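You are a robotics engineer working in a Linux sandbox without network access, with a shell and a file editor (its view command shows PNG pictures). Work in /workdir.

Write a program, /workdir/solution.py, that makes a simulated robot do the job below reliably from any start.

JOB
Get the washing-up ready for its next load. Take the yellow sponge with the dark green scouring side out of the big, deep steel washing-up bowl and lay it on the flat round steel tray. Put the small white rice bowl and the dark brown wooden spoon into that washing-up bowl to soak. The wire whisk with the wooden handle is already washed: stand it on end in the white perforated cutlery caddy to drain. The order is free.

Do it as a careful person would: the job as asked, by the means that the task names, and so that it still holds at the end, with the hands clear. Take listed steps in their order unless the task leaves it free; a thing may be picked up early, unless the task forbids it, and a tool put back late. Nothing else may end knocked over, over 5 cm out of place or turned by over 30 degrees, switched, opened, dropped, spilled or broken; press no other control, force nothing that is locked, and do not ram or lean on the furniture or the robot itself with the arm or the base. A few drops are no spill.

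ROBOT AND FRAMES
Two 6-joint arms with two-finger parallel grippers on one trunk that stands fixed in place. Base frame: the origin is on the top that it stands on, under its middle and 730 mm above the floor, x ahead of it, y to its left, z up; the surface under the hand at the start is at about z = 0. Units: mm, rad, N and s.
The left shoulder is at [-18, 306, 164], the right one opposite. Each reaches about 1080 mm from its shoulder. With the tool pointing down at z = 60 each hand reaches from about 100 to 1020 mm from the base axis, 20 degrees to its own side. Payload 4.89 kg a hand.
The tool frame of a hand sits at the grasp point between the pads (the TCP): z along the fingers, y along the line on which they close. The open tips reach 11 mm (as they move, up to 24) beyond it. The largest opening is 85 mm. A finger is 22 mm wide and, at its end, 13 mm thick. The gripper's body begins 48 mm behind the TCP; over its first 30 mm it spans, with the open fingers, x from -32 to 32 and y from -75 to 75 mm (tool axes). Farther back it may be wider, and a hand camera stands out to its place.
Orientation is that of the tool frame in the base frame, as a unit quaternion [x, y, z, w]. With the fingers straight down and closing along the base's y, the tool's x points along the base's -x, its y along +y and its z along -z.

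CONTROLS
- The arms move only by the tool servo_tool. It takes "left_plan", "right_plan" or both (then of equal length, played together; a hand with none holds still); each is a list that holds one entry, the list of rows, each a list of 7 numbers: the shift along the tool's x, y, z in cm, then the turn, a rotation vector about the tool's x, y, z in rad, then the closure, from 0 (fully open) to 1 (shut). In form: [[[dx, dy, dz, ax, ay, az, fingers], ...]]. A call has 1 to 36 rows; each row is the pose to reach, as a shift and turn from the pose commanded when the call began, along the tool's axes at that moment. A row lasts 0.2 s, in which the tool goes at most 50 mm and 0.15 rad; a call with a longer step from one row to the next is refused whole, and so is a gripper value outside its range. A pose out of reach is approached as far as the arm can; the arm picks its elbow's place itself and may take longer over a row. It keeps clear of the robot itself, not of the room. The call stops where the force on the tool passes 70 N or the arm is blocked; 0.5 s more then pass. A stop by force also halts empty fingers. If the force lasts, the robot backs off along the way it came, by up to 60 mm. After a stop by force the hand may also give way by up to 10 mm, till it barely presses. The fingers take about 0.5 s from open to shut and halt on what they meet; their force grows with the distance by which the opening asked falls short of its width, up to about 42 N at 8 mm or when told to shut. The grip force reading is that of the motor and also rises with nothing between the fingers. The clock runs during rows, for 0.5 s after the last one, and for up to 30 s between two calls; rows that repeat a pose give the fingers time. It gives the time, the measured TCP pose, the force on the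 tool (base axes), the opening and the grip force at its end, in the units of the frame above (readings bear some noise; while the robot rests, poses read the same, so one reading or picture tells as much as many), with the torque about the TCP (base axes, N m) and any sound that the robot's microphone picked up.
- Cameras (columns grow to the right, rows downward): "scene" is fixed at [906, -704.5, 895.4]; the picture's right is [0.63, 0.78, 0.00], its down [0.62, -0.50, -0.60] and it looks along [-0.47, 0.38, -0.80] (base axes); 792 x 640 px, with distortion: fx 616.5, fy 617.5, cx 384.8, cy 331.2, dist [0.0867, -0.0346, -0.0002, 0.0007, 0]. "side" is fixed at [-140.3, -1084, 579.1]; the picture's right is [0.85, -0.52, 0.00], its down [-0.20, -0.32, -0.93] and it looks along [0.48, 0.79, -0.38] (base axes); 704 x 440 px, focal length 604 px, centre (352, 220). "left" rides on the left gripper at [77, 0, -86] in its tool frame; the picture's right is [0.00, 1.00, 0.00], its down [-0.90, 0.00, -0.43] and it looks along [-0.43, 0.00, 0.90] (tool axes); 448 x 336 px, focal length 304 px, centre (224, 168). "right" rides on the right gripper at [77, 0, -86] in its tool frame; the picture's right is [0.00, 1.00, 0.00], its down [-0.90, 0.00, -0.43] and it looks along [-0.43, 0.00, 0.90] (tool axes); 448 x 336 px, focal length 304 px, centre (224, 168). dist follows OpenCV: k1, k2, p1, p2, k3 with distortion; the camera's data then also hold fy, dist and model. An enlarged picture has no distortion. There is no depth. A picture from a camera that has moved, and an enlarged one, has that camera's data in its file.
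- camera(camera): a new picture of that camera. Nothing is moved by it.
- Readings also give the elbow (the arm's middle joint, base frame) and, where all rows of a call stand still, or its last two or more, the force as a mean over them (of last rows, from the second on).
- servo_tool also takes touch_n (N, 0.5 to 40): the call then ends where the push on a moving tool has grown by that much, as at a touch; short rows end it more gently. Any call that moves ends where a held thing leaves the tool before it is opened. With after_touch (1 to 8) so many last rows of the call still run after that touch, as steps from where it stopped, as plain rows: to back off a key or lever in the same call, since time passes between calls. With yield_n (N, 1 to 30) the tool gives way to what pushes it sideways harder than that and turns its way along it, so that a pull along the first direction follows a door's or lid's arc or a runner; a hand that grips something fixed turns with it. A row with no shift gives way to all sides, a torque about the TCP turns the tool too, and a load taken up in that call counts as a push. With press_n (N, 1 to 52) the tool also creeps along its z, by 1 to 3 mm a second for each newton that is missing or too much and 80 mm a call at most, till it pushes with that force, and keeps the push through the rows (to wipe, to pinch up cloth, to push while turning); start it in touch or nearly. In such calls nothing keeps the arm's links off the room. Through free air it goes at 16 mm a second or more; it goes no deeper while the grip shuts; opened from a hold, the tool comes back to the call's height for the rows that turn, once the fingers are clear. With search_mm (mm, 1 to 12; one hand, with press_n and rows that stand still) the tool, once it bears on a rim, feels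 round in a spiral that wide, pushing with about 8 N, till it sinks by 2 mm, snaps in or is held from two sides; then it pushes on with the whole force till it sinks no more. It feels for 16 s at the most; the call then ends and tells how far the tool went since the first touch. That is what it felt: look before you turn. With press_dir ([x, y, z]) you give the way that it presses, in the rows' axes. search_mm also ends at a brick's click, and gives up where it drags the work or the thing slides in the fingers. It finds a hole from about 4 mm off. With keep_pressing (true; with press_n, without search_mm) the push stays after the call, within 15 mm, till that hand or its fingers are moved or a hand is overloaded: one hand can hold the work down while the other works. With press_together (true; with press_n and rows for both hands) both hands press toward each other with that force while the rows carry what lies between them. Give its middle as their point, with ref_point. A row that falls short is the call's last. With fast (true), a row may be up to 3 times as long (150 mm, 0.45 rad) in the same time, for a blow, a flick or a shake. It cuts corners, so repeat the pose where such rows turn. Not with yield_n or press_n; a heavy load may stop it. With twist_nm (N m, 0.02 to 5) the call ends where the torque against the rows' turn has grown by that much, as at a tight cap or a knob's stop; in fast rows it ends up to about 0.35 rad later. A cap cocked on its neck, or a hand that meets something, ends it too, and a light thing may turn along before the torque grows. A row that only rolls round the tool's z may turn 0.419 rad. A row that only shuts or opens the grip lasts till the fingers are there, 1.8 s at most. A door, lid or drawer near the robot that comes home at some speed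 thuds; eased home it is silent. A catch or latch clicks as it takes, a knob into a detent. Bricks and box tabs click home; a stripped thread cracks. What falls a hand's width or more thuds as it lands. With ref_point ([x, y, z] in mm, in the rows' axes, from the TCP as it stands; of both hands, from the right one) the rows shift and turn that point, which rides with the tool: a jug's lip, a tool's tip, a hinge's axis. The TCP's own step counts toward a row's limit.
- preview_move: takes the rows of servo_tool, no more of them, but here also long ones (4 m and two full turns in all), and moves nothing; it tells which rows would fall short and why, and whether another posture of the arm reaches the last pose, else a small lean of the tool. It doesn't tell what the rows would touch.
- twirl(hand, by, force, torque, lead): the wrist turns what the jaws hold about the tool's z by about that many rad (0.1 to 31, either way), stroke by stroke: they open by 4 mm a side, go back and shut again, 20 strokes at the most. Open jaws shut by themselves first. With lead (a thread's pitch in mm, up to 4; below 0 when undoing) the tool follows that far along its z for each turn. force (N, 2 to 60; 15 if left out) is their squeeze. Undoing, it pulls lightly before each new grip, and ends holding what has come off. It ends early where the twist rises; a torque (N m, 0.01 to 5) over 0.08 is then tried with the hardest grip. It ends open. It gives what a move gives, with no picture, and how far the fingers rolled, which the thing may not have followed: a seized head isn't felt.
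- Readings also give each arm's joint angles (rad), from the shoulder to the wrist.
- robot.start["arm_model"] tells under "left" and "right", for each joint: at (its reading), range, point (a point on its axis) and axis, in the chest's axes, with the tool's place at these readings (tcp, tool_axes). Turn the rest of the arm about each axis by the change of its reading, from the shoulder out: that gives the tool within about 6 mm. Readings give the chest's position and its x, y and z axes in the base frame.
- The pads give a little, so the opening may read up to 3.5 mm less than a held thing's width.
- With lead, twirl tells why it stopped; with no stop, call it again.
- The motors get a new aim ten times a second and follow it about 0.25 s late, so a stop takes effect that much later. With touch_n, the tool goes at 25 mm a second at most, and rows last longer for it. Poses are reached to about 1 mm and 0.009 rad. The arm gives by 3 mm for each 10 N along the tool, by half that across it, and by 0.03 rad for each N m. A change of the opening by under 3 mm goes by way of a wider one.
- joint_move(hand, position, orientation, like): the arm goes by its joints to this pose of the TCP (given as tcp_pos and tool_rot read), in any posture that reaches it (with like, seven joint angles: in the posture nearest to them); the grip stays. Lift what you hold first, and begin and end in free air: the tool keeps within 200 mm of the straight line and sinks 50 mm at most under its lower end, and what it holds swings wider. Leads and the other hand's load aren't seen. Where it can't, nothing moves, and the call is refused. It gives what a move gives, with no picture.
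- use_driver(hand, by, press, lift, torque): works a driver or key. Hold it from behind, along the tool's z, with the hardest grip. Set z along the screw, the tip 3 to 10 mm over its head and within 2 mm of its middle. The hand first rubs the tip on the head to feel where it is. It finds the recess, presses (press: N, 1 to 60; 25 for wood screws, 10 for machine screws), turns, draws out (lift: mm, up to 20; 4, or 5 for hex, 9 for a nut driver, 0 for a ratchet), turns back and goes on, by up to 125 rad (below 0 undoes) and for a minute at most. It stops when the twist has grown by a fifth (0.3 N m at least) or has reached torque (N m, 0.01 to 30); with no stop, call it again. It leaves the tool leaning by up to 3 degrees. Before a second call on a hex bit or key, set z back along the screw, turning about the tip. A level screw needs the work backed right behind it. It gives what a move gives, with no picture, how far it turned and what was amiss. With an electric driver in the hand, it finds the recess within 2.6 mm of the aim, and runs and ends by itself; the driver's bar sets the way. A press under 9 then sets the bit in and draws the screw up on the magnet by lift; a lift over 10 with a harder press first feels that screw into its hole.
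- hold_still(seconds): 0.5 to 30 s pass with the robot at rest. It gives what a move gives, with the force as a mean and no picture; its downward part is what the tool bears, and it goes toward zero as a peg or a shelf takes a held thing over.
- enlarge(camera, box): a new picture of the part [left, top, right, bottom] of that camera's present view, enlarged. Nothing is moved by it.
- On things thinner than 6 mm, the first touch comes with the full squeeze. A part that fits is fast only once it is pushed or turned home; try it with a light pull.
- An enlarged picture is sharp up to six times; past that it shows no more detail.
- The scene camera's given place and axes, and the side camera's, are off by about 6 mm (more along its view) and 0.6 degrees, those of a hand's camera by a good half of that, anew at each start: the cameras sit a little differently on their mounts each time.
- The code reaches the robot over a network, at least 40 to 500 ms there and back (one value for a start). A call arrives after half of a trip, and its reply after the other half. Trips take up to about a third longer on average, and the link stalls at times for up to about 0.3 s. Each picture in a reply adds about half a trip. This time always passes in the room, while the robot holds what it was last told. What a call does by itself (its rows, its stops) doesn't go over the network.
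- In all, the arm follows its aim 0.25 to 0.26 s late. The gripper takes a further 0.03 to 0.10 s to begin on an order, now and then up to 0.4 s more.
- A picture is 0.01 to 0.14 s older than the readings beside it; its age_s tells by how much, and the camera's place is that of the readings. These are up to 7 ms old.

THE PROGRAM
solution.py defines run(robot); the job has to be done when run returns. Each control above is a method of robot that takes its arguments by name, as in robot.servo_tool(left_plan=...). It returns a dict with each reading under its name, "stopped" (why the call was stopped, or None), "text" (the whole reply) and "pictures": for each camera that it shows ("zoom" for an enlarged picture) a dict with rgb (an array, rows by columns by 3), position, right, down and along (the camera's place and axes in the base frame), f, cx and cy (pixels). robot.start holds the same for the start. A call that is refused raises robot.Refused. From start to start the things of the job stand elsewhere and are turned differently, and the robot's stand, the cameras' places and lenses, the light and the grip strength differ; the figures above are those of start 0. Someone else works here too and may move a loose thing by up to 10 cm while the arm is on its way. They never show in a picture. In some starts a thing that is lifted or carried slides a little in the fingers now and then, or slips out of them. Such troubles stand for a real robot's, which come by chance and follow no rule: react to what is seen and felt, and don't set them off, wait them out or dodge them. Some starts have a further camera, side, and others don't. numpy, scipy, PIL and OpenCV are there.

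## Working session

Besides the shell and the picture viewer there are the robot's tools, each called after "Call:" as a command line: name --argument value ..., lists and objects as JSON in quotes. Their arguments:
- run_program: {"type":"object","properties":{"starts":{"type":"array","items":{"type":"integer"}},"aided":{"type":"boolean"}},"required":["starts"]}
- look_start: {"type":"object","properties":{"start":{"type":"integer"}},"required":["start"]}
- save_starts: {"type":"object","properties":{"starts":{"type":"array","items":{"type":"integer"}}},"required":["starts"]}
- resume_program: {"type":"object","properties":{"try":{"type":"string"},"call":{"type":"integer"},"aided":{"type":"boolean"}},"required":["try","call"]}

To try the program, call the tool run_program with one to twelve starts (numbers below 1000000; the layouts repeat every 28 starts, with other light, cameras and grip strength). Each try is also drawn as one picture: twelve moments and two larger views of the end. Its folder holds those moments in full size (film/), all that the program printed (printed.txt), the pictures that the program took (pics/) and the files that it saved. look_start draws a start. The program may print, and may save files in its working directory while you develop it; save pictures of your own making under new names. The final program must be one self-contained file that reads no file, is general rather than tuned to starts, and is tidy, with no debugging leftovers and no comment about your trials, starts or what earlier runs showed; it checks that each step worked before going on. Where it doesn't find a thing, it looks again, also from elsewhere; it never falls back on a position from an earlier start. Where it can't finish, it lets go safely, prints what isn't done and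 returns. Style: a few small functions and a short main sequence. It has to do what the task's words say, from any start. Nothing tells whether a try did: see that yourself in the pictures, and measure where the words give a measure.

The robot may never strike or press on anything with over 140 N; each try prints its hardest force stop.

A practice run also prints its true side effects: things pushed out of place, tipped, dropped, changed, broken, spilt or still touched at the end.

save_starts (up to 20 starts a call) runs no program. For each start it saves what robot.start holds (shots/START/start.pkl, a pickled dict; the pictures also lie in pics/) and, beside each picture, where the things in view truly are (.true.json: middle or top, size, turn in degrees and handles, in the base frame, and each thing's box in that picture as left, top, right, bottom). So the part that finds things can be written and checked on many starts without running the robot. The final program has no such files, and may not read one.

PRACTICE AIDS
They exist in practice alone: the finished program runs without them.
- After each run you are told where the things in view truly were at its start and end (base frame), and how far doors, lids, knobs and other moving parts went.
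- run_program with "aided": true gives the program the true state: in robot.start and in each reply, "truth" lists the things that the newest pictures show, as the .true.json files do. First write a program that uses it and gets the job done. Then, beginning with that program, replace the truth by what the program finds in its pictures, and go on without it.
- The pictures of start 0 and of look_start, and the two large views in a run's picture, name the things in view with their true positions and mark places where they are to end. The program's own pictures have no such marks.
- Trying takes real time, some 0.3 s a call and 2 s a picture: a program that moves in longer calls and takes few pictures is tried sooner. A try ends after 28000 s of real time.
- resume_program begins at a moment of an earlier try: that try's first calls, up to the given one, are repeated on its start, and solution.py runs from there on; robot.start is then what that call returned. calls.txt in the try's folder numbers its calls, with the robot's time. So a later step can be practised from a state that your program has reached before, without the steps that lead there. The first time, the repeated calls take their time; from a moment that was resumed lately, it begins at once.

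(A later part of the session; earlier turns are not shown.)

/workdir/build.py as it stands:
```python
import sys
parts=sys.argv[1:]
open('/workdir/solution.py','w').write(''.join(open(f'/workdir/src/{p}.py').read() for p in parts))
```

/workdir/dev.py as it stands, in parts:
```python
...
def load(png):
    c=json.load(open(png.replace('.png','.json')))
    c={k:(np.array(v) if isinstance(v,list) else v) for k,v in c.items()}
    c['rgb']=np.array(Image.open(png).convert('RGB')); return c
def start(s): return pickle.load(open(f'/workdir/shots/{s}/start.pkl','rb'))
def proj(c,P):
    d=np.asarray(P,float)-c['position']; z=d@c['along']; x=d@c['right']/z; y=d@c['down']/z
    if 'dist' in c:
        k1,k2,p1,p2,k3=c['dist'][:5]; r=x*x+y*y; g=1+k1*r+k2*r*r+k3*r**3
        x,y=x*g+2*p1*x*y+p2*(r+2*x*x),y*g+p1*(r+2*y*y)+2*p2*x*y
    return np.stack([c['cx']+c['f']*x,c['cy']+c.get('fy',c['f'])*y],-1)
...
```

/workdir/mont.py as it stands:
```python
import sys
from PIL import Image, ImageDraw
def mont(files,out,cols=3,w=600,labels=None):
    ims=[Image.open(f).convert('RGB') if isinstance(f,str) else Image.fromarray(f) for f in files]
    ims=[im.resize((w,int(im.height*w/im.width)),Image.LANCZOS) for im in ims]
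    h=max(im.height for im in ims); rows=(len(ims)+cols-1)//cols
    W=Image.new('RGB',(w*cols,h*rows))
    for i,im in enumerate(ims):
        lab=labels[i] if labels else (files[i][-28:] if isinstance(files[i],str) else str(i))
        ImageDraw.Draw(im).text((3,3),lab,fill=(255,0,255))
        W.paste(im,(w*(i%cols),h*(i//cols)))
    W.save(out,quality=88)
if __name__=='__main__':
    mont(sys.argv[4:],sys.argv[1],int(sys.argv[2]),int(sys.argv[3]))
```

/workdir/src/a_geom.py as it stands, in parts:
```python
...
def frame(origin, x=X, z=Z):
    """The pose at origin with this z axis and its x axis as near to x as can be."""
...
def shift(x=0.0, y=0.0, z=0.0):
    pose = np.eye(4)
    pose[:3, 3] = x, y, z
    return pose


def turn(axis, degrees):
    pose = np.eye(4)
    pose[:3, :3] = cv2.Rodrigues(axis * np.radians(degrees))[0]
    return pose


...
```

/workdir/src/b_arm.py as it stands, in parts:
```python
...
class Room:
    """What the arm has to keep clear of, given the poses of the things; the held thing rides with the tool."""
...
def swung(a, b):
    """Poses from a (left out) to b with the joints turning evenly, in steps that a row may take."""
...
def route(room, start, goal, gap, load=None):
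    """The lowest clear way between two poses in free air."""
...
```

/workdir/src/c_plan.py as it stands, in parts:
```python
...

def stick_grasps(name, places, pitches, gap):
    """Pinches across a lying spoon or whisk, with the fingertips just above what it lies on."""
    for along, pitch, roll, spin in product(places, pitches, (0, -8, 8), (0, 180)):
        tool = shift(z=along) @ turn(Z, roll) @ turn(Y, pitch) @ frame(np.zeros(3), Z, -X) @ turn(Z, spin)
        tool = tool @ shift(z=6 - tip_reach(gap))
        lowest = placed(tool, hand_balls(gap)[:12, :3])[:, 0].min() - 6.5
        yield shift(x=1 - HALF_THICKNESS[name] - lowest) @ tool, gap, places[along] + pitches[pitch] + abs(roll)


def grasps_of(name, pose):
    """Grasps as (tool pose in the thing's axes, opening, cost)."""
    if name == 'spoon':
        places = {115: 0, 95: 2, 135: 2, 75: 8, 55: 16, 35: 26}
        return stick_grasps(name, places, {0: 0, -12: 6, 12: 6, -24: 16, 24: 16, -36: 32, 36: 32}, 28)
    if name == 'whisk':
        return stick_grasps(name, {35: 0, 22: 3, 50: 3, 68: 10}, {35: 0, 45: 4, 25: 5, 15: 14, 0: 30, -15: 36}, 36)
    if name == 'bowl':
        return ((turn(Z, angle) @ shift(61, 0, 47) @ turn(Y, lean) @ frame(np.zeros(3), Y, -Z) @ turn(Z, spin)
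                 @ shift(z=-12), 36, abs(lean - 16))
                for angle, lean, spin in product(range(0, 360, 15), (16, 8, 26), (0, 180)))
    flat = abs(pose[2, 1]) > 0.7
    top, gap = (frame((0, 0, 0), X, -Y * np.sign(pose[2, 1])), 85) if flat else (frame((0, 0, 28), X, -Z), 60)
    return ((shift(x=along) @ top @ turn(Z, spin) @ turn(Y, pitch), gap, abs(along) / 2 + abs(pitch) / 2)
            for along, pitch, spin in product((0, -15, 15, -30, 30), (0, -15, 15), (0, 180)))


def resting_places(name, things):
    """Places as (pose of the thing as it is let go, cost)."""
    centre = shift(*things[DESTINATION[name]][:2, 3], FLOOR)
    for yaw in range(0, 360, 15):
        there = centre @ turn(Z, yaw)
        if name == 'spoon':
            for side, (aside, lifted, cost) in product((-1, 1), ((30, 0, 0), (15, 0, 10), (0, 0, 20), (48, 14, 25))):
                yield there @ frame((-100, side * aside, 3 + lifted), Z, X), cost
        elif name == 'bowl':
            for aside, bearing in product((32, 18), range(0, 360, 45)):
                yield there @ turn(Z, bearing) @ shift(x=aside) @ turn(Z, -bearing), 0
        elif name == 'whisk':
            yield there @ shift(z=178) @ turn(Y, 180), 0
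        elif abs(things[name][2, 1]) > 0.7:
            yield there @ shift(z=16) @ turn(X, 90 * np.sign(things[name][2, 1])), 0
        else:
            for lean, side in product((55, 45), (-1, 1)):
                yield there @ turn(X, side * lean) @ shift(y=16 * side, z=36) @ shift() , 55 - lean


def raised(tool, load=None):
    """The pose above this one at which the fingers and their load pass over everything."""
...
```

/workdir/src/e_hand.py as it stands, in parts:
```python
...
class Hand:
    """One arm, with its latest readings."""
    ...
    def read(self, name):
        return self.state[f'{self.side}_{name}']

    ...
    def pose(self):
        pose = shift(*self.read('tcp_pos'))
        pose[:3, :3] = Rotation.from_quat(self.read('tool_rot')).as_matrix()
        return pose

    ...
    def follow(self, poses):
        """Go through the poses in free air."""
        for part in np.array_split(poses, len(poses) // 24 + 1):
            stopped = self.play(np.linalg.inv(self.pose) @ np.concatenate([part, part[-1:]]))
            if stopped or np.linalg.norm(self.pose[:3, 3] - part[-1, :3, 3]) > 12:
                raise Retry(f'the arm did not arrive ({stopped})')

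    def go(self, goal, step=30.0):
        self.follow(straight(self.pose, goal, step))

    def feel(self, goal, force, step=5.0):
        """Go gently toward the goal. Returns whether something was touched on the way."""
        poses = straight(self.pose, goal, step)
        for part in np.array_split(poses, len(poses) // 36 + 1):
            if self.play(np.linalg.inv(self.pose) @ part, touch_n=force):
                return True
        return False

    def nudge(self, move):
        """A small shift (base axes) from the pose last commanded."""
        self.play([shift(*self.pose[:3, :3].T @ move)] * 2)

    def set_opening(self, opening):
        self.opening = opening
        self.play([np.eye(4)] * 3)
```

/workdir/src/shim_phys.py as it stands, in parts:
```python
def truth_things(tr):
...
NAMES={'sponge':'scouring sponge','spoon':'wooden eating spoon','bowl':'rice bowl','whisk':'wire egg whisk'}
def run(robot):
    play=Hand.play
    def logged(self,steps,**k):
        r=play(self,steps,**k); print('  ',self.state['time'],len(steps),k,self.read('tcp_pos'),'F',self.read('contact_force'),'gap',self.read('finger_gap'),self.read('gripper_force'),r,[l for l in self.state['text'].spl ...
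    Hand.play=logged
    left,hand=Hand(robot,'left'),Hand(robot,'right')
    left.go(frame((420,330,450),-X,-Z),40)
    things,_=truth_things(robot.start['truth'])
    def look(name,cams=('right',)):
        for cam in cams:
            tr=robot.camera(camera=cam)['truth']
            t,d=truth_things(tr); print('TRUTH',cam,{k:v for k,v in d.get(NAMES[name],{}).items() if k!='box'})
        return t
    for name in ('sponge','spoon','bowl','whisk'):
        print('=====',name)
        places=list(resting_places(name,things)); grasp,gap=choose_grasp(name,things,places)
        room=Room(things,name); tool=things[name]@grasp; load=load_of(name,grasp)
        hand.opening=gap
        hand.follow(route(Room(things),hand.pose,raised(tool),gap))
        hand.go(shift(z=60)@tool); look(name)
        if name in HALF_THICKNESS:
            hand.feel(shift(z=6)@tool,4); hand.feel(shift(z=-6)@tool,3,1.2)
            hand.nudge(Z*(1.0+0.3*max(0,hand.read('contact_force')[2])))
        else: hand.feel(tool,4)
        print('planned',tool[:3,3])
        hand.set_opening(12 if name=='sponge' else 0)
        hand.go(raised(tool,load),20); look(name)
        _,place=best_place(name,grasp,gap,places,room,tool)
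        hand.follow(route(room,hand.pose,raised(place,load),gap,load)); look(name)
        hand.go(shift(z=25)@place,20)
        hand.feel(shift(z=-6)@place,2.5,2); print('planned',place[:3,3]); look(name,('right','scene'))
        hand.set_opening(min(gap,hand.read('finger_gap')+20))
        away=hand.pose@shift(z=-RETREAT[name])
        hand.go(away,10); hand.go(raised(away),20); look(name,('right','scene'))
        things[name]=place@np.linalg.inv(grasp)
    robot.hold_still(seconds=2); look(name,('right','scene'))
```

View /workdir/pics/a.jpg

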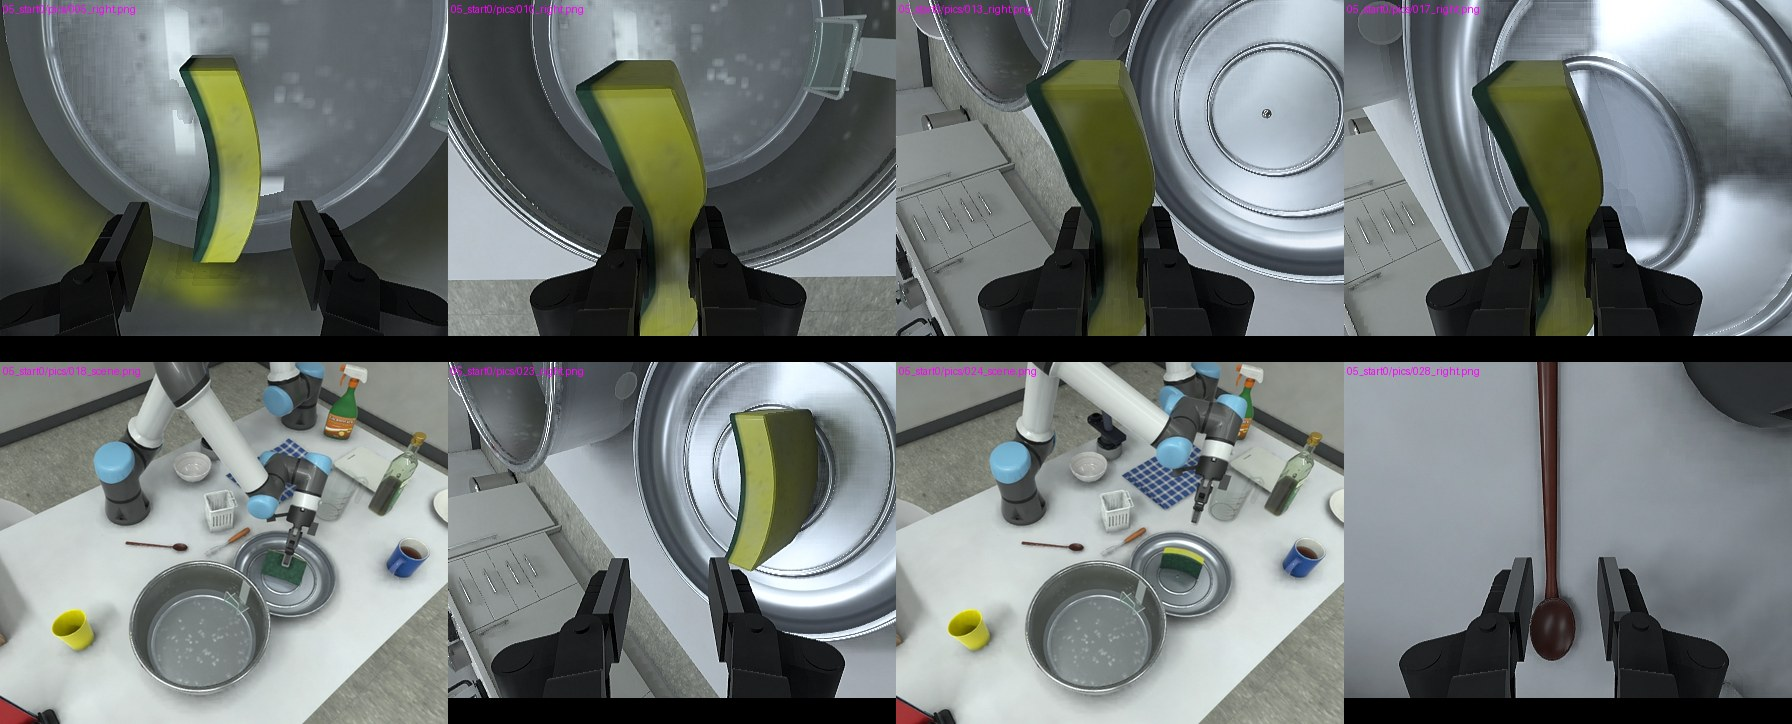

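```bash
cd /workdir; python3 - <<'E'
import re
p='src/c_plan.py'; s=open(p).read()
s=s.replace("def stick_grasps(name, places, pitches, gap):","def stick_grasps(name, places, pitches, rolls, gap):").replace("product(places, pitches, (0, -8, 8), (0, 180))","product(places, pitches, rolls, (0, 180))")
s=s.replace("-36: 32, 36: 32}, 28)","-36: 32, 36: 32}, (0,), 28)").replace("0: 30, -15: 36}, 36)","0: 30, -15: 36}, (0,), 36)")
s=s.replace("""product((55, 45), (-1, 1)):
                yield there @ turn(X, side * lean) @ shift(y=16 * side, z=36) @ shift() , 55 - lean""","""product((55,), (-1, 1)):
                yield there @ shift(y=35 * side) @ turn(X, side * lean) @ shift(y=16 * side, z=36), 55 - lean""")
s=s.replace("[:60]:","[:12]:")
open(p,'w').write(s)
p='src/shim_phys.py'; s=open(p).read()
s=s.replace("            hand.nudge(Z*(1.0+0.3*max(0,hand.read('contact_force')[2])))\n","")
s=s.replace("hand.set_opening(min(gap,hand.read('finger_gap')+20))","hand.set_opening(55 if name=='sponge' else min(gap,hand.read('finger_gap')+20)); look(name)")
open(p,'w').write(s)
E
python3 build.py a_geom b_arm c_plan e_hand shim_phys
```

```text
(no output)
```

Call:
run_program --starts '[0]' --aided true

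```text
start 0: the program ran to its end; ended at 163 s after 84 calls; force stops 0; side effects: none; picture: runs/006_start0/film.png
truly, at the start (base frame, mm): scouring sponge middle [645.0, -521.0, 41.0]; round steel tray top [585.0, -200.0, 3.0], turned -90.0 degrees; rice bowl middle [65.0, -146.0, 31.0], turned -167.0 degrees; steel washing bowl top [595.0, -527.0, 3.0], turned -90.0 degrees; wooden eating spoon middle [255.0, -431.0, 4.0], turned 45.0 degrees; wire egg whisk middle [388.0, -246.0, 9.0], turned -90.0 degrees; cutlery caddy top [302.0, -214.0, 2.0], turned 67.0 degrees; lid middle [595.0, 255.0, 282.0], turned 90.0 degrees; measuring jug middle [500.0, 120.0, 73.0], turned 60.0 degrees; plastic cup middle [400.0, -750.0, 56.0], turned -90.0 degrees; steel washing bowl middle [595.0, -507.0, 69.0], turned -90.0 degrees; olive oil bottle middle [595.0, 255.0, 144.0], turned 90.0 degrees
truly, at the end (base frame, mm): scouring sponge middle [407.0, -465.0, 20.0]; round steel tray top [585.0, -200.0, 3.0], turned -90.0 degrees; rice bowl middle [598.0, -528.0, 38.0], turned 103.0 degrees; steel washing bowl top [595.0, -526.0, 3.0], turned -90.0 degrees; wooden eating spoon middle [595.0, -506.0, 8.0], turned 45.0 degrees; wire egg whisk middle [296.0, -199.0, 76.0], turned -70.0 degrees; cutlery caddy top [301.0, -211.0, 2.0], turned 66.0 degrees; cutlery caddy middle [303.0, -206.0, 54.0], turned 65.0 degrees; lid middle [595.0, 255.0, 282.0], turned 90.0 degrees; spray bottle trigger middle [198.0, 442.0, 225.0], turned to -0.0 degrees (shut 0.0, open 20.0); tea towel middle [248.0, 120.0, 3.0]; olive oil bottle middle [595.0, 255.0, 144.0], turned 90.0 degrees; round steel tray middle [585.0, -200.0, 20.0], turned -90.0 degrees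; measuring jug middle [500.0, 120.0, 73.0], turned 60.0 degrees; spray bottle middle [230.0, 460.0, 135.0], turned 30.0 degrees; kitchen scale middle [460.0, 380.0, 9.0], turned 90.0 degrees
truly, parts that move: spray bottle trigger turns from 0 (shut) to 20 (open) degrees: -0 at the start, -0 to -0 on the way, -0 at the end
 tool changed by as much as was asked; the commanded pose now lies on the row's line, as far along as the tool got []
planned [ 388.         -169.53728067   23.88204594]
   133.7 3 {} [388.7, -169.1, 29.7] F [0.2, 0.0, 1.0] gap 18.0 41.4 None []
   136.5 10 {} [387.1, -168.8, 195.0] F [0.9, -0.1, 0.2] gap 18.0 41.9 None []
TRUTH right {'name': 'wire egg whisk', 'centre': [387.0, -246.0, 173.0], 'size': [178.0, 21.0, 18.0], 'yaw': -89.0, 'tilt': 4, 'foot_top_z': [160.0, 186.0]}
   140.7 14 {} [334.6, -183.8, 271.6] F [0.2, -0.5, -0.5] gap 18.0 41.7 None []
   144.1 13 {} [291.0, -202.8, 335.8] F [0.2, 1.0, 1.1] gap 18.0 41.7 None []
TRUTH right {'name': 'wire egg whisk', 'centre': [308.0, -218.0, 259.0], 'size': [178.0, 21.0, 18.0], 'yaw': -54.0, 'tilt': 93, 'foot_top_z': [170.0, 348.0]}
   147.2 9 {} [292.0, -201.9, 194.9] F [0.1, -0.1, -0.3] gap 18.0 42.0 None []
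   151.1 17 {'touch_n': 2.5} [290.4, -202.8, 168.8] F [0.4, 0.3, 0.9] gap 18.0 42.2 stopped in row 15 (right hand): the force on the tool changed by as much as was asked; the commanded pose now lies on the row's line, as far along as the tool got []
planned [ 291.12325101 -203.12325101  168.46271933]
TRUTH right {'name': 'wire egg whisk', 'centre': [306.0, -218.0, 92.0], 'size': [178.0, 21.0, 18.0], 'yaw': -60.0, 'tilt': 92, 'foot_top_z': [3.0, 181.0]}
TRUTH scene {'name': 'wire egg whisk', 'centre': [306.0, -218.0, 92.0], 'size': [178.0, 21.0, 18.0], 'yaw': -61.0, 'tilt': 92, 'foot_top_z': [3.0, 181.0]}
   153.8 3 {} [291.1, -203.5, 169.0] F [-0.9, 0.5, -0.4] gap 36.4 0.0 None []
TRUTH right {'name': 'wire egg whisk', 'centre': [296.0, -199.0, 76.0], 'size': [178.0, 21.0, 18.0], 'yaw': -70.0, 'tilt': 62, 'foot_top_z': [-2.0, 155.0]}
   156.4 6 {} [264.4, -178.5, 194.6] F [0.2, 0.4, 0.3] gap 36.4 0.2 None []
   157.8 3 {} [265.5, -177.1, 215.5] F [0.7, -0.3, 0.9] gap 36.4 0.0 None []
TRUTH right {'name': 'wire egg whisk', 'centre': [296.0, -199.0, 76.0], 'size': [178.0, 21.0, 18.0], 'yaw': -70.0, 'tilt': 62, 'foot_top_z': [-2.0, 155.0]}
TRUTH scene {'name': 'wire egg whisk', 'centre': [296.0, -199.0, 76.0], 'size': [178.0, 21.0, 18.0], 'yaw': -70.0, 'tilt': 62, 'foot_top_z': [-2.0, 155.0]}
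TRUTH right {'name': 'wire egg whisk', 'centre': [296.0, -199.0, 76.0], 'size': [178.0, 21.0, 18.0], 'yaw': -70.0, 'tilt': 62, 'foot_top_z': [-2.0, 155.0]}
TRUTH scene {'name': 'wire egg whisk', 'centre': [296.0, -199.0, 76.0], 'size': [178.0, 21.0, 18.0], 'yaw': -70.0, 'tilt': 62, 'foot_top_z': [-2.0, 155.0]}
```

```bash
cd /workdir; cat > pl.sh <<'E'
#!/bin/bash
sed -e "s/; the commanded pose.*//" -e "s/the force on the tool changed by as much as was asked/TOUCH/" -e "s/ (right hand)//" -e "s/'name': '[a-z ]*', //" -e "s/'size': [^]]*], //" -e "s/ None \[\]//" -e "s/\.0\b//g" $1/printed.txt | grep -v "TRUTH scene" | cut -c1-${2:-190}
E
chmod +x pl.sh; ./pl.sh runs/006_start0 | sed -n 8,72p
```

```text
   14.2 3 {} [647.1, -520.5, 68.1] F [-0.3, 1.9, 1.6] gap 14.5 11.6
   17 10 {} [644, -522.4, 232.6] F [0.1, 0.8, -0.1] gap 14.5 11.4
TRUTH right {'centre': [641, -528, 203], 'corners': [[698, -549, 224], [698, -522, 168], [584, -521, 183], [584, -547, 225]], 'top_z': 241}
   21.6 15 {} [583.2, -192.4, 220.1] F [0.1, -0.5, -0.6] gap 14.5 11.1
TRUTH right {'centre': [588, -219, 207], 'corners': [[653, -243, 202], [635, -175, 223], [524, -202, 222], [543, -270, 200]], 'top_z': 243}
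   24.8 9 {} [583, -191.9, 76.9] F [0.8, 0.9, 0] gap 14.5 11.1
   28.8 16 {'touch_n': 2.5} [583.8, -192.1, 47.5] F [0.9, 0.3, 1.7] gap 14.5 11
planned [ 582.86512907 -192.03255324   52.81532464]
TRUTH right {'centre': [588, -219, 37], 'corners': [[653, -243, 34], [635, -174, 51], [524, -201, 49], [544, -271, 33]], 'top_z': 71}
   31.4 3 {} [583.8, -192.2, 47.5] F [0.6, 0.8, 0] gap 54.6 0.1
TRUTH right {'centre': [586, -210, 34], 'corners': [[652, -234, 38], [632, -163, 41], [523, -191, 40], [542, -262, 39]], 'top_z': 64}
   34.1 7 {} [573.2, -152.7, 76.1] F [-0.4, 0.8, 0.2] gap 54.6 0.3
   36.6 8 {} [572.1, -153, 196.4] F [0.5, 0, -0.3] gap 54.6 0.1
TRUTH right {'centre': [572, -166, 124], 'corners': [[634, -142, 138], [586, -110, 91], [518, -198, 104], [565, -230, 151]], 'top_z': 165}
===== spoon
   44.8 14 {} [282.9, -403.5, 191.2] F [-0.5, -0.1, 0] gap 27.5 0.1
   46.6 5 {} [280.8, -403.6, 85.8] F [-0.3, -0.3, -0.3] gap 27.5 0
TRUTH right {'centre': [255, -431, 4], 'yaw': 46, 'tilt': 0, 'foot_top_z': [0, 7]}
   50.2 11 {'touch_n': 4} [283.7, -403.4, 29] F [0.1, 0.8, 0] gap 27.5 0
   52.3 9 {'touch_n': 3} [283.9, -404.1, 25.4] F [-0.1, -0.3, 1.2] gap 27.5 0 stopped in row 7: TOUCH
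planned [ 282.28990326 -403.71009674   25.44682909]
   53.9 3 {} [284, -404.2, 25.9] F [0.1, 0.5, 1.6] gap 10 42
   56.7 10 {} [280.2, -403.9, 196.4] F [-0.1, -0.2, 0.7] gap 10 41.5
TRUTH right {'centre': [252, -432, 174], 'yaw': 45, 'tilt': 1, 'foot_top_z': [170, 179]}
   60.9 12 {} [623.8, -479.5, 196.9] F [-0.1, 0.4, 0] gap 10 42
TRUTH right {'centre': [596, -507, 175], 'yaw': 45, 'tilt': 1, 'foot_top_z': [170, 179]}
   64 9 {} [621.3, -479.2, 52.8] F [-0.1, 0, -0.4] gap 10 41.6
   67.6 16 {'touch_n': 2.5} [622.8, -479, 30.2] F [0, 0.2, 0.7] gap 10 41.4 stopped in row 14: TOUCH
planned [ 622.28990326 -479.71009674   28.44682909]
TRUTH right {'centre': [595, -507, 8], 'yaw': 45, 'tilt': 1, 'foot_top_z': [4, 12]}
   70.2 3 {} [622.3, -479.7, 30] F [-0.3, 0.4, 0.8] gap 27.6 0.1
TRUTH right {'centre': [595, -507, 8], 'yaw': 45, 'tilt': 0, 'foot_top_z': [4, 11]}
   71.9 2 {} [622.2, -479.7, 30] F [0.1, -0.7, 0] gap 27.6 0.1
   74.6 9 {} [623.1, -479.1, 187.8] F [0.9, 0.2, 0.5] gap 27.6 0
TRUTH right {'centre': [595, -507, 8], 'yaw': 45, 'tilt': 0, 'foot_top_z': [4, 11]}
===== bowl
   87.1 13 {} [395.6, -139, 222.4] F [0.2, -0.1, -0.2] gap 35.7 0
   90.5 13 {} [2.2, -145.3, 189.3] F [-0.2, 0.6, 0.4] gap 35.7 0
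   92.2 4 {} [-0, -146.8, 119.6] F [-0.1, -0.3, 0.5] gap 35.7 0.1
TRUTH right {'centre': [65, -146, 31], 'yaw': -167, 'tilt': 0, 'foot_top_z': [0, 61]}
   96.1 13 {'touch_n': 4} [1.2, -145.7, 58.2] F [-0.1, 0.1, 0.7] gap 35.7 0
planned [   0.69235173 -146.           58.53514035]
   97.9 3 {} [1.1, -145.6, 58.9] F [0.2, 0.9, 2.8] gap 4.4 39.1
   100.7 10 {} [3.2, -145.3, 228.1] F [-0.3, 0, -3.1] gap 4.4 39.2
TRUTH right {'centre': [65, -146, 195], 'yaw': -167, 'tilt': 5, 'foot_top_z': [157, 232]}
   107.4 24 {} [593.9, -459.3, 230.8] F [0.3, -0.3, -1.9] gap 3.6 38.5
TRUTH right {'centre': [593, -523, 197], 'yaw': 103, 'tilt': 3, 'foot_top_z': [162, 232]}
   110.6 9 {} [595.8, -463, 86.3] F [-0.1, -0.8, -1.8] gap 3.6 38.7
   113.1 16 {'touch_n': 2.5} [594.8, -462.5, 73.6] F [0, 0.3, -0.9] gap 3.6 38.5 stopped in row 9: TOUCH
planned [ 595.         -460.69235173   61.53514035]
TRUTH right {'centre': [594, -527, 40], 'yaw': 103, 'tilt': 2, 'foot_top_z': [7, 74]}
   115.8 3 {} [594.8, -463.4, 73.5] F [0.4, -2.9, -0.8] gap 23.5 0
TRUTH right {'centre': [598, -527, 38], 'yaw': 103, 'tilt': 8, 'foot_top_z': [-5, 81]}
   117.5 2 {} [594.8, -463.4, 73.5] F [0.2, -2.4, -0.5] gap 23.5 0
   119.7 7 {} [593.9, -461.4, 192.5] F [-0.2, -0.7, 1.2] gap 24 0
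TRUTH right {'centre': [598, -528, 38], 'yaw': 103, 'tilt': 8, 'foot_top_z': [-4, 81]}
===== whisk
   125 16 {} [390.2, -168.9, 188] F [-1.1, -0.9, -0.2] gap 36.1 0.1
   126.9 5 {} [388.3, -170.4, 82.6] F [0.2, -0.7, 0.3] gap 36.1 0
TRUTH right {'centre': [388, -245, 7], 'yaw': -90, 'tilt': 6, 'foot_top_z': [-7, 21]}
   130.5 11 {'touch_n': 4} [388.8, -169, 30.9] F [-0.3, 0.3, 0.4] gap 36.1 0.1
   132 11 {'touch_n': 3} [388.7, -169.1, 29.5] F [-1.6, -0.1, 0.3] gap 36.1 0.1 stopped in row 3: TOUCH
planned [ 388.         -169.53728067   23.88204594]
   133.7 3 {} [388.7, -169.1, 29.7] F [0.2, 0, 1] gap 18 41.4
   136.5 10 {} [387.1, -168.8, 195] F [0.9, -0.1, 0.2] gap 18 41.9
```

View /workdir/runs/006_start0/film.png

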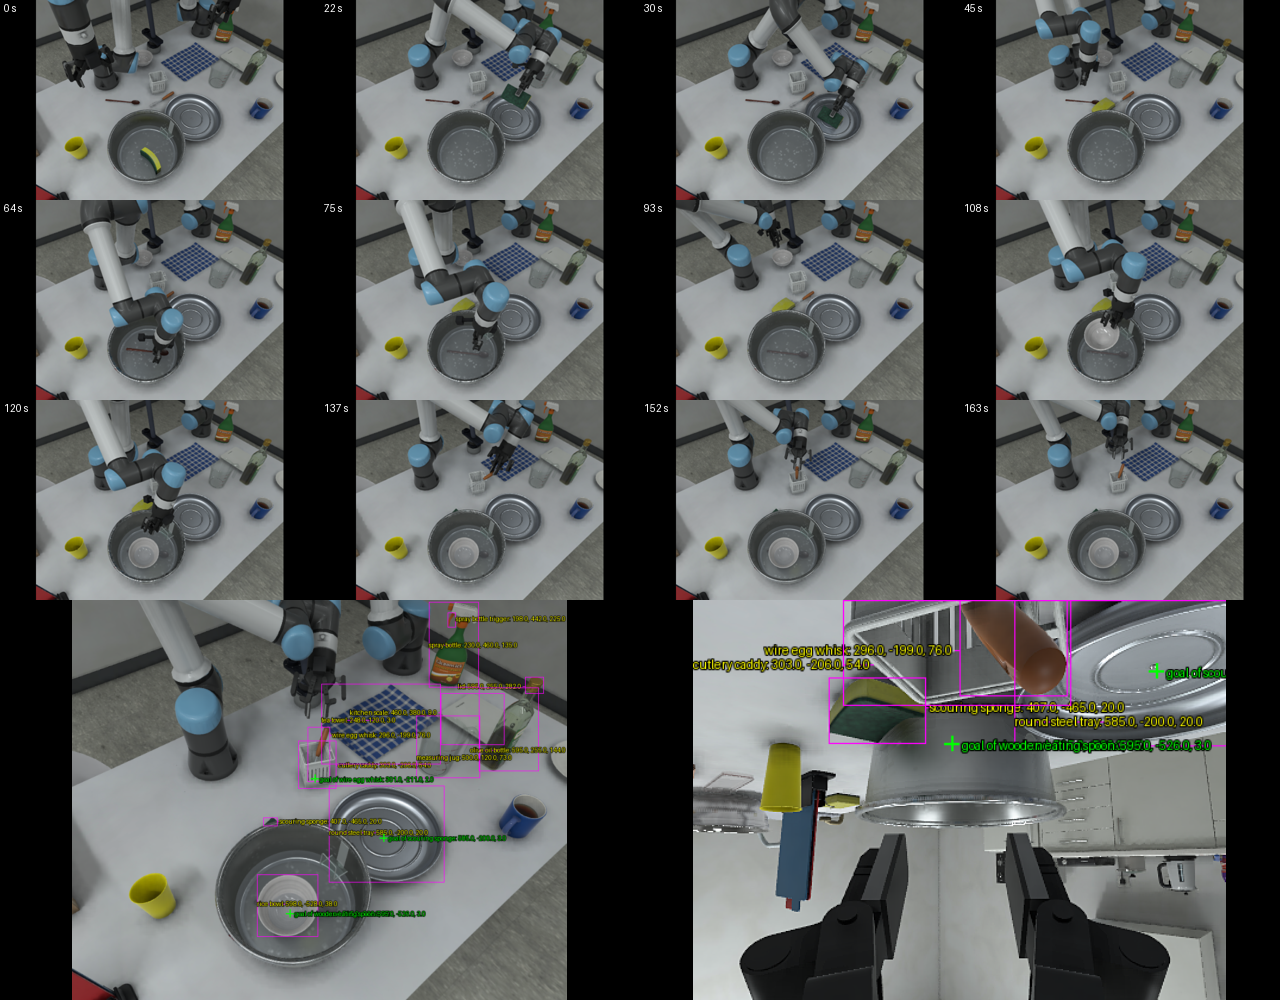

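```bash
cd /workdir; P=runs/006_start0/pics; ls $P/*png | sed -n 5,14p; python3 - <<'E'
from dev import *
from mont import mont
import glob
fs=sorted(glob.glob('runs/006_start0/pics/*png'))[7:12]
ims=[]
for f in fs:
    c=load(f)
    if 'scene' in f:
        u,v=proj(c,[580,-185,90]).astype(int); ims.append(c['rgb'][v-75:v+75,u-100:u+100])
    else: ims.append(c['rgb'])
mont(ims,'pics/a.jpg',3,560,fs)
E
```

```text
runs/006_start0/pics/005_right.png
runs/006_start0/pics/010_right.png
runs/006_start0/pics/013_right.png
runs/006_start0/pics/017_right.png
runs/006_start0/pics/018_scene.png
runs/006_start0/pics/020_right.png
runs/006_start0/pics/024_right.png
runs/006_start0/pics/025_scene.png
runs/006_start0/pics/029_right.png
runs/006_start0/pics/036_right.png
```

View /workdir/pics/a.jpg

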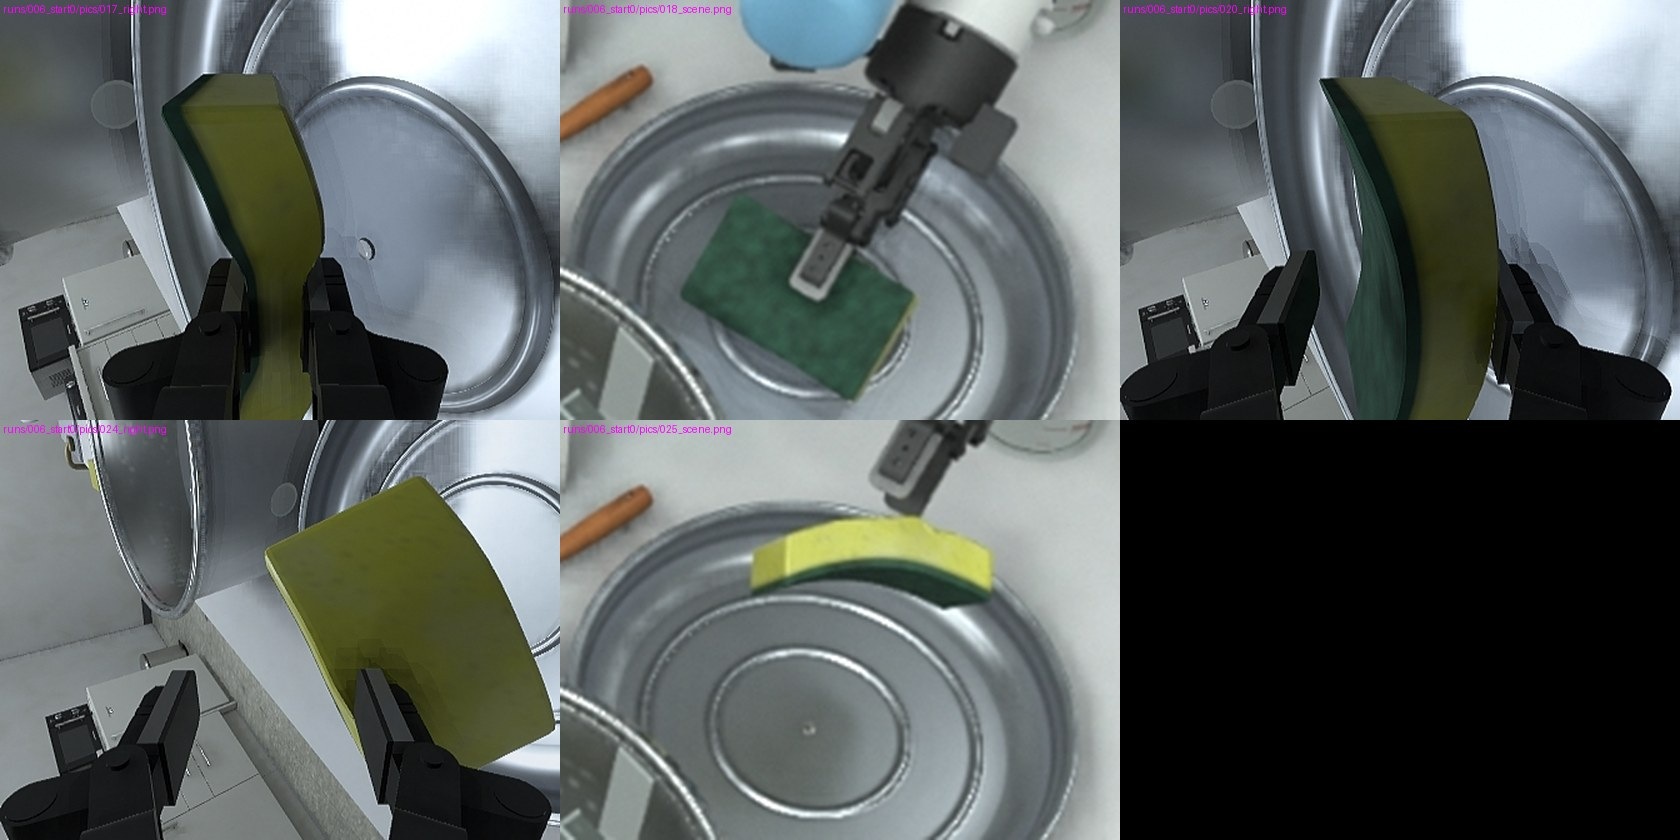

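```bash
cd /workdir; python3 - <<'E'
s=open('src/shim_phys.py').read()
head=s[:s.index('def run(')]
open('src/shim_truth.py','w').write(head+'''
import os,sys,re
START=int(re.search(r'start(\\d+)',os.getcwd()).group(1)) if 'start' in os.getcwd() else 0
LOG=open('log.txt','w',buffering=1)
def log(*a): print(*a,file=LOG)
_play=Hand.play
def _logged(self,steps,**k):
    r=_play(self,steps,**k); log('  ',self.state['time'],len(steps),k or '',self.read('tcp_pos'),'F',self.read('contact_force'),'gap',self.read('finger_gap'),self.read('gripper_force'),(r or '')[:70],[l for l in self.state['text'].split('\\n') if 'sound' in l or 'heard' in l] or ''); return r
Hand.play=_logged
''')
open('src/exp.py','w').write('''
def run(robot):
    left,hand=Hand(robot,'left'),Hand(robot,'right')
    left.go(frame((420,330,450),-X,-Z),40)
    things,_=truth_things(robot.start['truth'])
    squeeze,depth,side,lean,op=[(18,20,1,50,70),(18,20,-1,50,70),(18,32,1,50,60),(12,18,-1,50,70)][START%4]
    log(squeeze,depth,side,lean,op)
    def look():
        d=truth_things(robot.camera(camera='right')['truth'])[1].get('scouring sponge',{}); log('TRUTH',d.get('centre'),d.get('top_z'))
    grasp=frame((0,5,36-depth+23),-X,-Z); tool=things['sponge']@grasp
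    hand.opening=60; hand.follow(route(Room(things),hand.pose,raised(tool),60)); hand.go(tool,20)
    hand.set_opening(squeeze); hand.go(shift(z=160)@tool,20); look()
    place=shift(*things['tray'][:2,3],3)@turn(Z,0 if side<0 else 170)@shift(y=35*side)@turn(X,side*lean)@shift(y=16*side,z=36)@grasp
    hand.follow(swung(hand.pose,shift(z=160)@place)); look(); hand.go(shift(z=20)@place); hand.feel(shift(z=-3)@place,2.5,3); look()
    hand.set_opening(op); look()
    back=hand.pose[:3,2]*[-1,-1,0]; 
    hand.go(hand.pose@shift(z=-30),8); look()
    hand.go(shift(z=120)@hand.pose,20); look(); robot.hold_still(seconds=1); look()
''')
E
python3 build.py a_geom b_arm c_plan e_hand shim_truth exp
```

```text
(no output)
```

Call:
run_program --starts '[0,1,2,3]' --aided true

```text
start 0: the program ran to its end; ended at 36 s after 20 calls; force stops 0; side effects: none; picture: runs/007_start0/film.png
truly, at the start (base frame, mm): scouring sponge middle [645.0, -521.0, 41.0]; round steel tray top [585.0, -200.0, 3.0], turned -90.0 degrees; rice bowl middle [65.0, -146.0, 31.0], turned -167.0 degrees; steel washing bowl top [595.0, -527.0, 3.0], turned -90.0 degrees; wooden eating spoon middle [255.0, -431.0, 4.0], turned 45.0 degrees; wire egg whisk middle [388.0, -246.0, 9.0], turned -90.0 degrees; cutlery caddy top [302.0, -214.0, 2.0], turned 67.0 degrees; lid middle [595.0, 255.0, 282.0], turned 90.0 degrees; measuring jug middle [500.0, 120.0, 73.0], turned 60.0 degrees; plastic cup middle [400.0, -750.0, 56.0], turned -90.0 degrees; steel washing bowl middle [595.0, -507.0, 69.0], turned -90.0 degrees; olive oil bottle middle [595.0, 255.0, 144.0], turned 90.0 degrees
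truly, at the end (base frame, mm): scouring sponge middle [584.0, -199.0, 23.0]; round steel tray top [585.0, -200.0, 3.0], turned -90.0 degrees; rice bowl middle [65.0, -146.0, 31.0], turned -167.0 degrees; steel washing bowl top [595.0, -527.0, 3.0], turned -90.0 degrees; wooden eating spoon middle [255.0, -431.0, 4.0], turned 45.0 degrees; wire egg whisk middle [388.0, -246.0, 9.0], turned -90.0 degrees; cutlery caddy top [302.0, -214.0, 2.0], turned 67.0 degrees; round steel tray middle [585.0, -200.0, 20.0], turned -90.0 degrees; lid middle [595.0, 255.0, 282.0], turned 90.0 degrees; measuring jug middle [500.0, 120.0, 73.0], turned 60.0 degrees; cutlery caddy middle [304.0, -210.0, 54.0], turned 66.0 degrees; spray bottle trigger middle [198.0, 442.0, 225.0], turned to -0.0 degrees (shut 0.0, open 20.0); mug middle [780.0, 82.0, 48.0], turned -90.0 degrees; steel washing bowl middle [595.0, -507.0, 69.0], turned -90.0 degrees; olive oil bottle middle [595.0, 255.0, 144.0], turned 90.0 degrees; spray bottle middle [230.0, 460.0, 135.0], turned 30.0 degrees
truly, parts that move: spray bottle trigger turns from 0 (shut) to 20 (open) degrees: -0 at the start, -0 to -0 on the way, -0 at the end

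start 1: the program ran to its end; ended at 26 s after 19 calls; force stops 0; side effects: none; picture: runs/007_start1/film.png
truly, at the start (base frame, mm): scouring sponge middle [645.0, -421.0, 41.0]; round steel tray top [585.0, -100.0, 3.0], turned -90.0 degrees; rice bowl middle [130.0, -232.0, 31.0], turned -177.0 degrees; steel washing bowl top [595.0, -427.0, 3.0], turned -90.0 degrees; wooden eating spoon middle [253.0, -43.0, 4.0], turned -132.0 degrees; wire egg whisk middle [380.0, -129.0, 9.0], turned 90.0 degrees; cutlery caddy top [326.0, -461.0, 2.0], turned 69.0 degrees; plastic cup middle [400.0, -650.0, 56.0], turned -90.0 degrees; chopping board middle [515.0, -893.0, 160.0], turned 0.0 degrees; cutlery caddy middle [328.0, -456.0, 54.0], turned 68.0 degrees; chopping board middle [525.0, -893.0, 160.0], turned 0.0 degrees; round steel tray middle [585.0, -100.0, 20.0], turned -90.0 degrees; steel washing bowl middle [595.0, -407.0, 69.0], turned -90.0 degrees; lid middle [595.0, 355.0, 282.0], turned 90.0 degrees
truly, at the end (base frame, mm): scouring sponge middle [586.0, -102.0, 24.0]; round steel tray top [585.0, -100.0, 3.0], turned -90.0 degrees; rice bowl middle [130.0, -232.0, 31.0], turned -177.0 degrees; steel washing bowl top [595.0, -427.0, 3.0], turned -90.0 degrees; wooden eating spoon middle [253.0, -43.0, 4.0], turned -132.0 degrees; wire egg whisk middle [380.0, -129.0, 9.0], turned 90.0 degrees; cutlery caddy top [326.0, -461.0, 2.0], turned 69.0 degrees; round steel tray middle [585.0, -100.0, 20.0], turned -90.0 degrees; lid middle [595.0, 355.0, 282.0], turned 90.0 degrees; measuring jug middle [500.0, 220.0, 73.0], turned 60.0 degrees; mug middle [780.0, 182.0, 48.0], turned -90.0 degrees; steel washing bowl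 middle [595.0, -407.0, 69.0], turned -90.0 degrees; olive oil bottle middle [595.0, 355.0, 144.0], turned 90.0 degrees; spray bottle trigger middle [198.0, 542.0, 225.0], turned to -0.0 degrees (shut 0.0, open 20.0)
truly, parts that move: spray bottle trigger turns from 0 (shut) to 20 (open) degrees: -0 at the start, -0 to -0 on the way, -0 at the end

start 2: the program ran to its end; ended at 33 s after 20 calls; force stops 0; side effects: none; picture: runs/007_start2/film.png
truly, at the start (base frame, mm): scouring sponge middle [645.0, -421.0, 41.0]; round steel tray top [585.0, -100.0, 3.0], turned -90.0 degrees; rice bowl middle [100.0, -242.0, 31.0], turned -72.0 degrees; steel washing bowl top [595.0, -427.0, 3.0], turned -90.0 degrees; wooden eating spoon middle [300.0, -130.0, 4.0], turned -90.0 degrees; wire egg whisk middle [366.0, -67.0, 9.0], turned 95.0 degrees; cutlery caddy top [365.0, -339.0, 2.0], turned 77.0 degrees; steel washing bowl middle [595.0, -407.0, 69.0], turned -90.0 degrees; plastic cup middle [400.0, -650.0, 56.0], turned -90.0 degrees; cutlery caddy middle [366.0, -334.0, 54.0], turned 76.0 degrees; measuring jug middle [500.0, 220.0, 73.0], turned 60.0 degrees; round steel tray middle [585.0, -100.0, 20.0], turned -90.0 degrees
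truly, at the end (base frame, mm): scouring sponge middle [584.0, -102.0, 40.0]; round steel tray top [585.0, -100.0, 3.0], turned -90.0 degrees; rice bowl middle [100.0, -242.0, 31.0], turned -72.0 degrees; steel washing bowl top [595.0, -427.0, 3.0], turned -90.0 degrees; wooden eating spoon middle [300.0, -130.0, 4.0], turned -90.0 degrees; wire egg whisk middle [366.0, -67.0, 9.0], turned 95.0 degrees; cutlery caddy top [365.0, -339.0, 2.0], turned 77.0 degrees; round steel tray middle [585.0, -100.0, 20.0], turned -90.0 degrees; measuring jug middle [500.0, 220.0, 73.0], turned 60.0 degrees; steel washing bowl middle [595.0, -407.0, 69.0], turned -90.0 degrees; mug middle [780.0, 182.0, 48.0], turned -90.0 degrees; cutlery caddy middle [366.0, -334.0, 54.0], turned 76.0 degrees; olive oil bottle middle [595.0, 355.0, 144.0], turned 90.0 degrees

start 3: the program ran to its end; ended at 31 s after 19 calls; force stops 0; side effects: none; picture: runs/007_start3/film.png
truly, at the start (base frame, mm): scouring sponge middle [595.0, -471.0, 41.0]; round steel tray top [672.0, -106.0, 3.0], turned 87.0 degrees; rice bowl middle [52.0, -181.0, 31.0], turned -123.0 degrees; steel washing bowl top [545.0, -477.0, 3.0], turned -90.0 degrees; wooden eating spoon middle [242.0, -255.0, 4.0], turned 121.0 degrees; wire egg whisk middle [420.0, -79.0, 9.0], turned 76.0 degrees; cutlery caddy top [304.0, -473.0, 2.0], turned 135.0 degrees; plastic cup middle [350.0, -700.0, 56.0], turned -90.0 degrees; cutlery caddy middle [301.0, -469.0, 54.0], turned 134.0 degrees; steel washing bowl middle [545.0, -457.0, 69.0], turned -90.0 degrees; chopping board middle [466.0, -943.0, 160.0], turned 0.0 degrees; chopping board middle [475.0, -943.0, 160.0], turned 0.0 degrees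; measuring jug middle [450.0, 170.0, 73.0], turned 60.0 degrees; lid middle [545.0, 305.0, 282.0], turned 90.0 degrees
truly, at the end (base frame, mm): scouring sponge middle [673.0, -108.0, 24.0]; round steel tray top [672.0, -106.0, 3.0], turned 87.0 degrees; rice bowl middle [52.0, -181.0, 31.0], turned -123.0 degrees; steel washing bowl top [545.0, -477.0, 3.0], turned -90.0 degrees; wooden eating spoon middle [242.0, -255.0, 4.0], turned 121.0 degrees; wire egg whisk middle [420.0, -79.0, 9.0], turned 76.0 degrees; cutlery caddy top [304.0, -473.0, 2.0], turned 135.0 degrees; round steel tray middle [672.0, -106.0, 20.0], turned 87.0 degrees; lid middle [545.0, 305.0, 282.0], turned 90.0 degrees; mug middle [730.0, 132.0, 48.0], turned -90.0 degrees; measuring jug middle [450.0, 170.0, 73.0], turned 60.0 degrees; olive oil bottle middle [545.0, 305.0, 144.0], turned 90.0 degrees; spray bottle trigger middle [148.0, 492.0, 225.0], turned to -0.0 degrees (shut 0.0, open 20.0); steel washing bowl middle [545.0, -457.0, 69.0], turned -90.0 degrees
truly, parts that move: spray bottle trigger turns from 0 (shut) to 20 (open) degrees: -0 at the start, -0 to -0 on the way, -0 at the end
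```

```bash
cd /workdir; for d in $(ls -d runs/* | tail -4); do echo $d; head -2 $d/log.txt | grep -v ' F '; grep -A30 -m1 TRUTH $d/log.txt | grep -E "TRUTH|touch" | cut -c1-120; done
```

```text
runs/007_start0
18 20 1 50 70
TRUTH [648.0, -521.0, 198.0] 235.0
TRUTH [581.0, -218.0, 195.0] 230.0
   25.8 8 {'touch_n': 2.5} [587.4, -191.3, 63.9] F [0.4, -0.2, 0.8] gap 19.3 5.4  
TRUTH [582.0, -219.0, 35.0] 68.0
TRUTH [584.0, -203.0, 31.0] 62.0
TRUTH [584.0, -199.0, 23.0] 43.0
TRUTH [584.0, -199.0, 23.0] 43.0
TRUTH [584.0, -199.0, 23.0] 43.0
runs/007_start1
18 20 -1 50 70
TRUTH [646.0, -421.0, 195.0] 232.0
TRUTH [587.0, -120.0, 196.0] 233.0
   18.8 8 {'touch_n': 2.5} [584.2, -85.4, 57.6] F [0.2, 0.2, 0.4] gap 19.9 4.0  
TRUTH [587.0, -122.0, 37.0] 73.0
TRUTH [587.0, -108.0, 33.0] 61.0
TRUTH [586.0, -102.0, 24.0] 43.0
TRUTH [586.0, -102.0, 24.0] 43.0
TRUTH [586.0, -102.0, 24.0] 43.0
runs/007_start2
18 32 1 50 60
TRUTH [646.0, -421.0, 197.0] 234.0
TRUTH [580.0, -119.0, 197.0] 232.0
   23.8 8 {'touch_n': 2.5} [586.4, -99.2, 57.1] F [0.1, 0.0, 0.9] gap 20.4 6.0  
TRUTH [583.0, -118.0, 35.0] 69.0
TRUTH [584.0, -107.0, 33.0] 64.0
TRUTH [584.0, -105.0, 34.0] 66.0
TRUTH [584.0, -102.0, 40.0] 76.0
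TRUTH [584.0, -102.0, 40.0] 76.0
runs/007_start3
12 18 -1 50 70
TRUTH [594.0, -471.0, 196.0] 233.0
TRUTH [670.0, -126.0, 198.0] 234.0
   21.0 8 {'touch_n': 2.5} [672.7, -88.6, 57.8] F [0.3, 0.3, 0.9] gap 12.8 8.8  
TRUTH [673.0, -126.0, 37.0] 72.0
TRUTH [673.0, -113.0, 32.0] 59.0
TRUTH [673.0, -108.0, 24.0] 43.0
TRUTH [673.0, -108.0, 24.0] 43.0
TRUTH [673.0, -108.0, 24.0] 43.0
```

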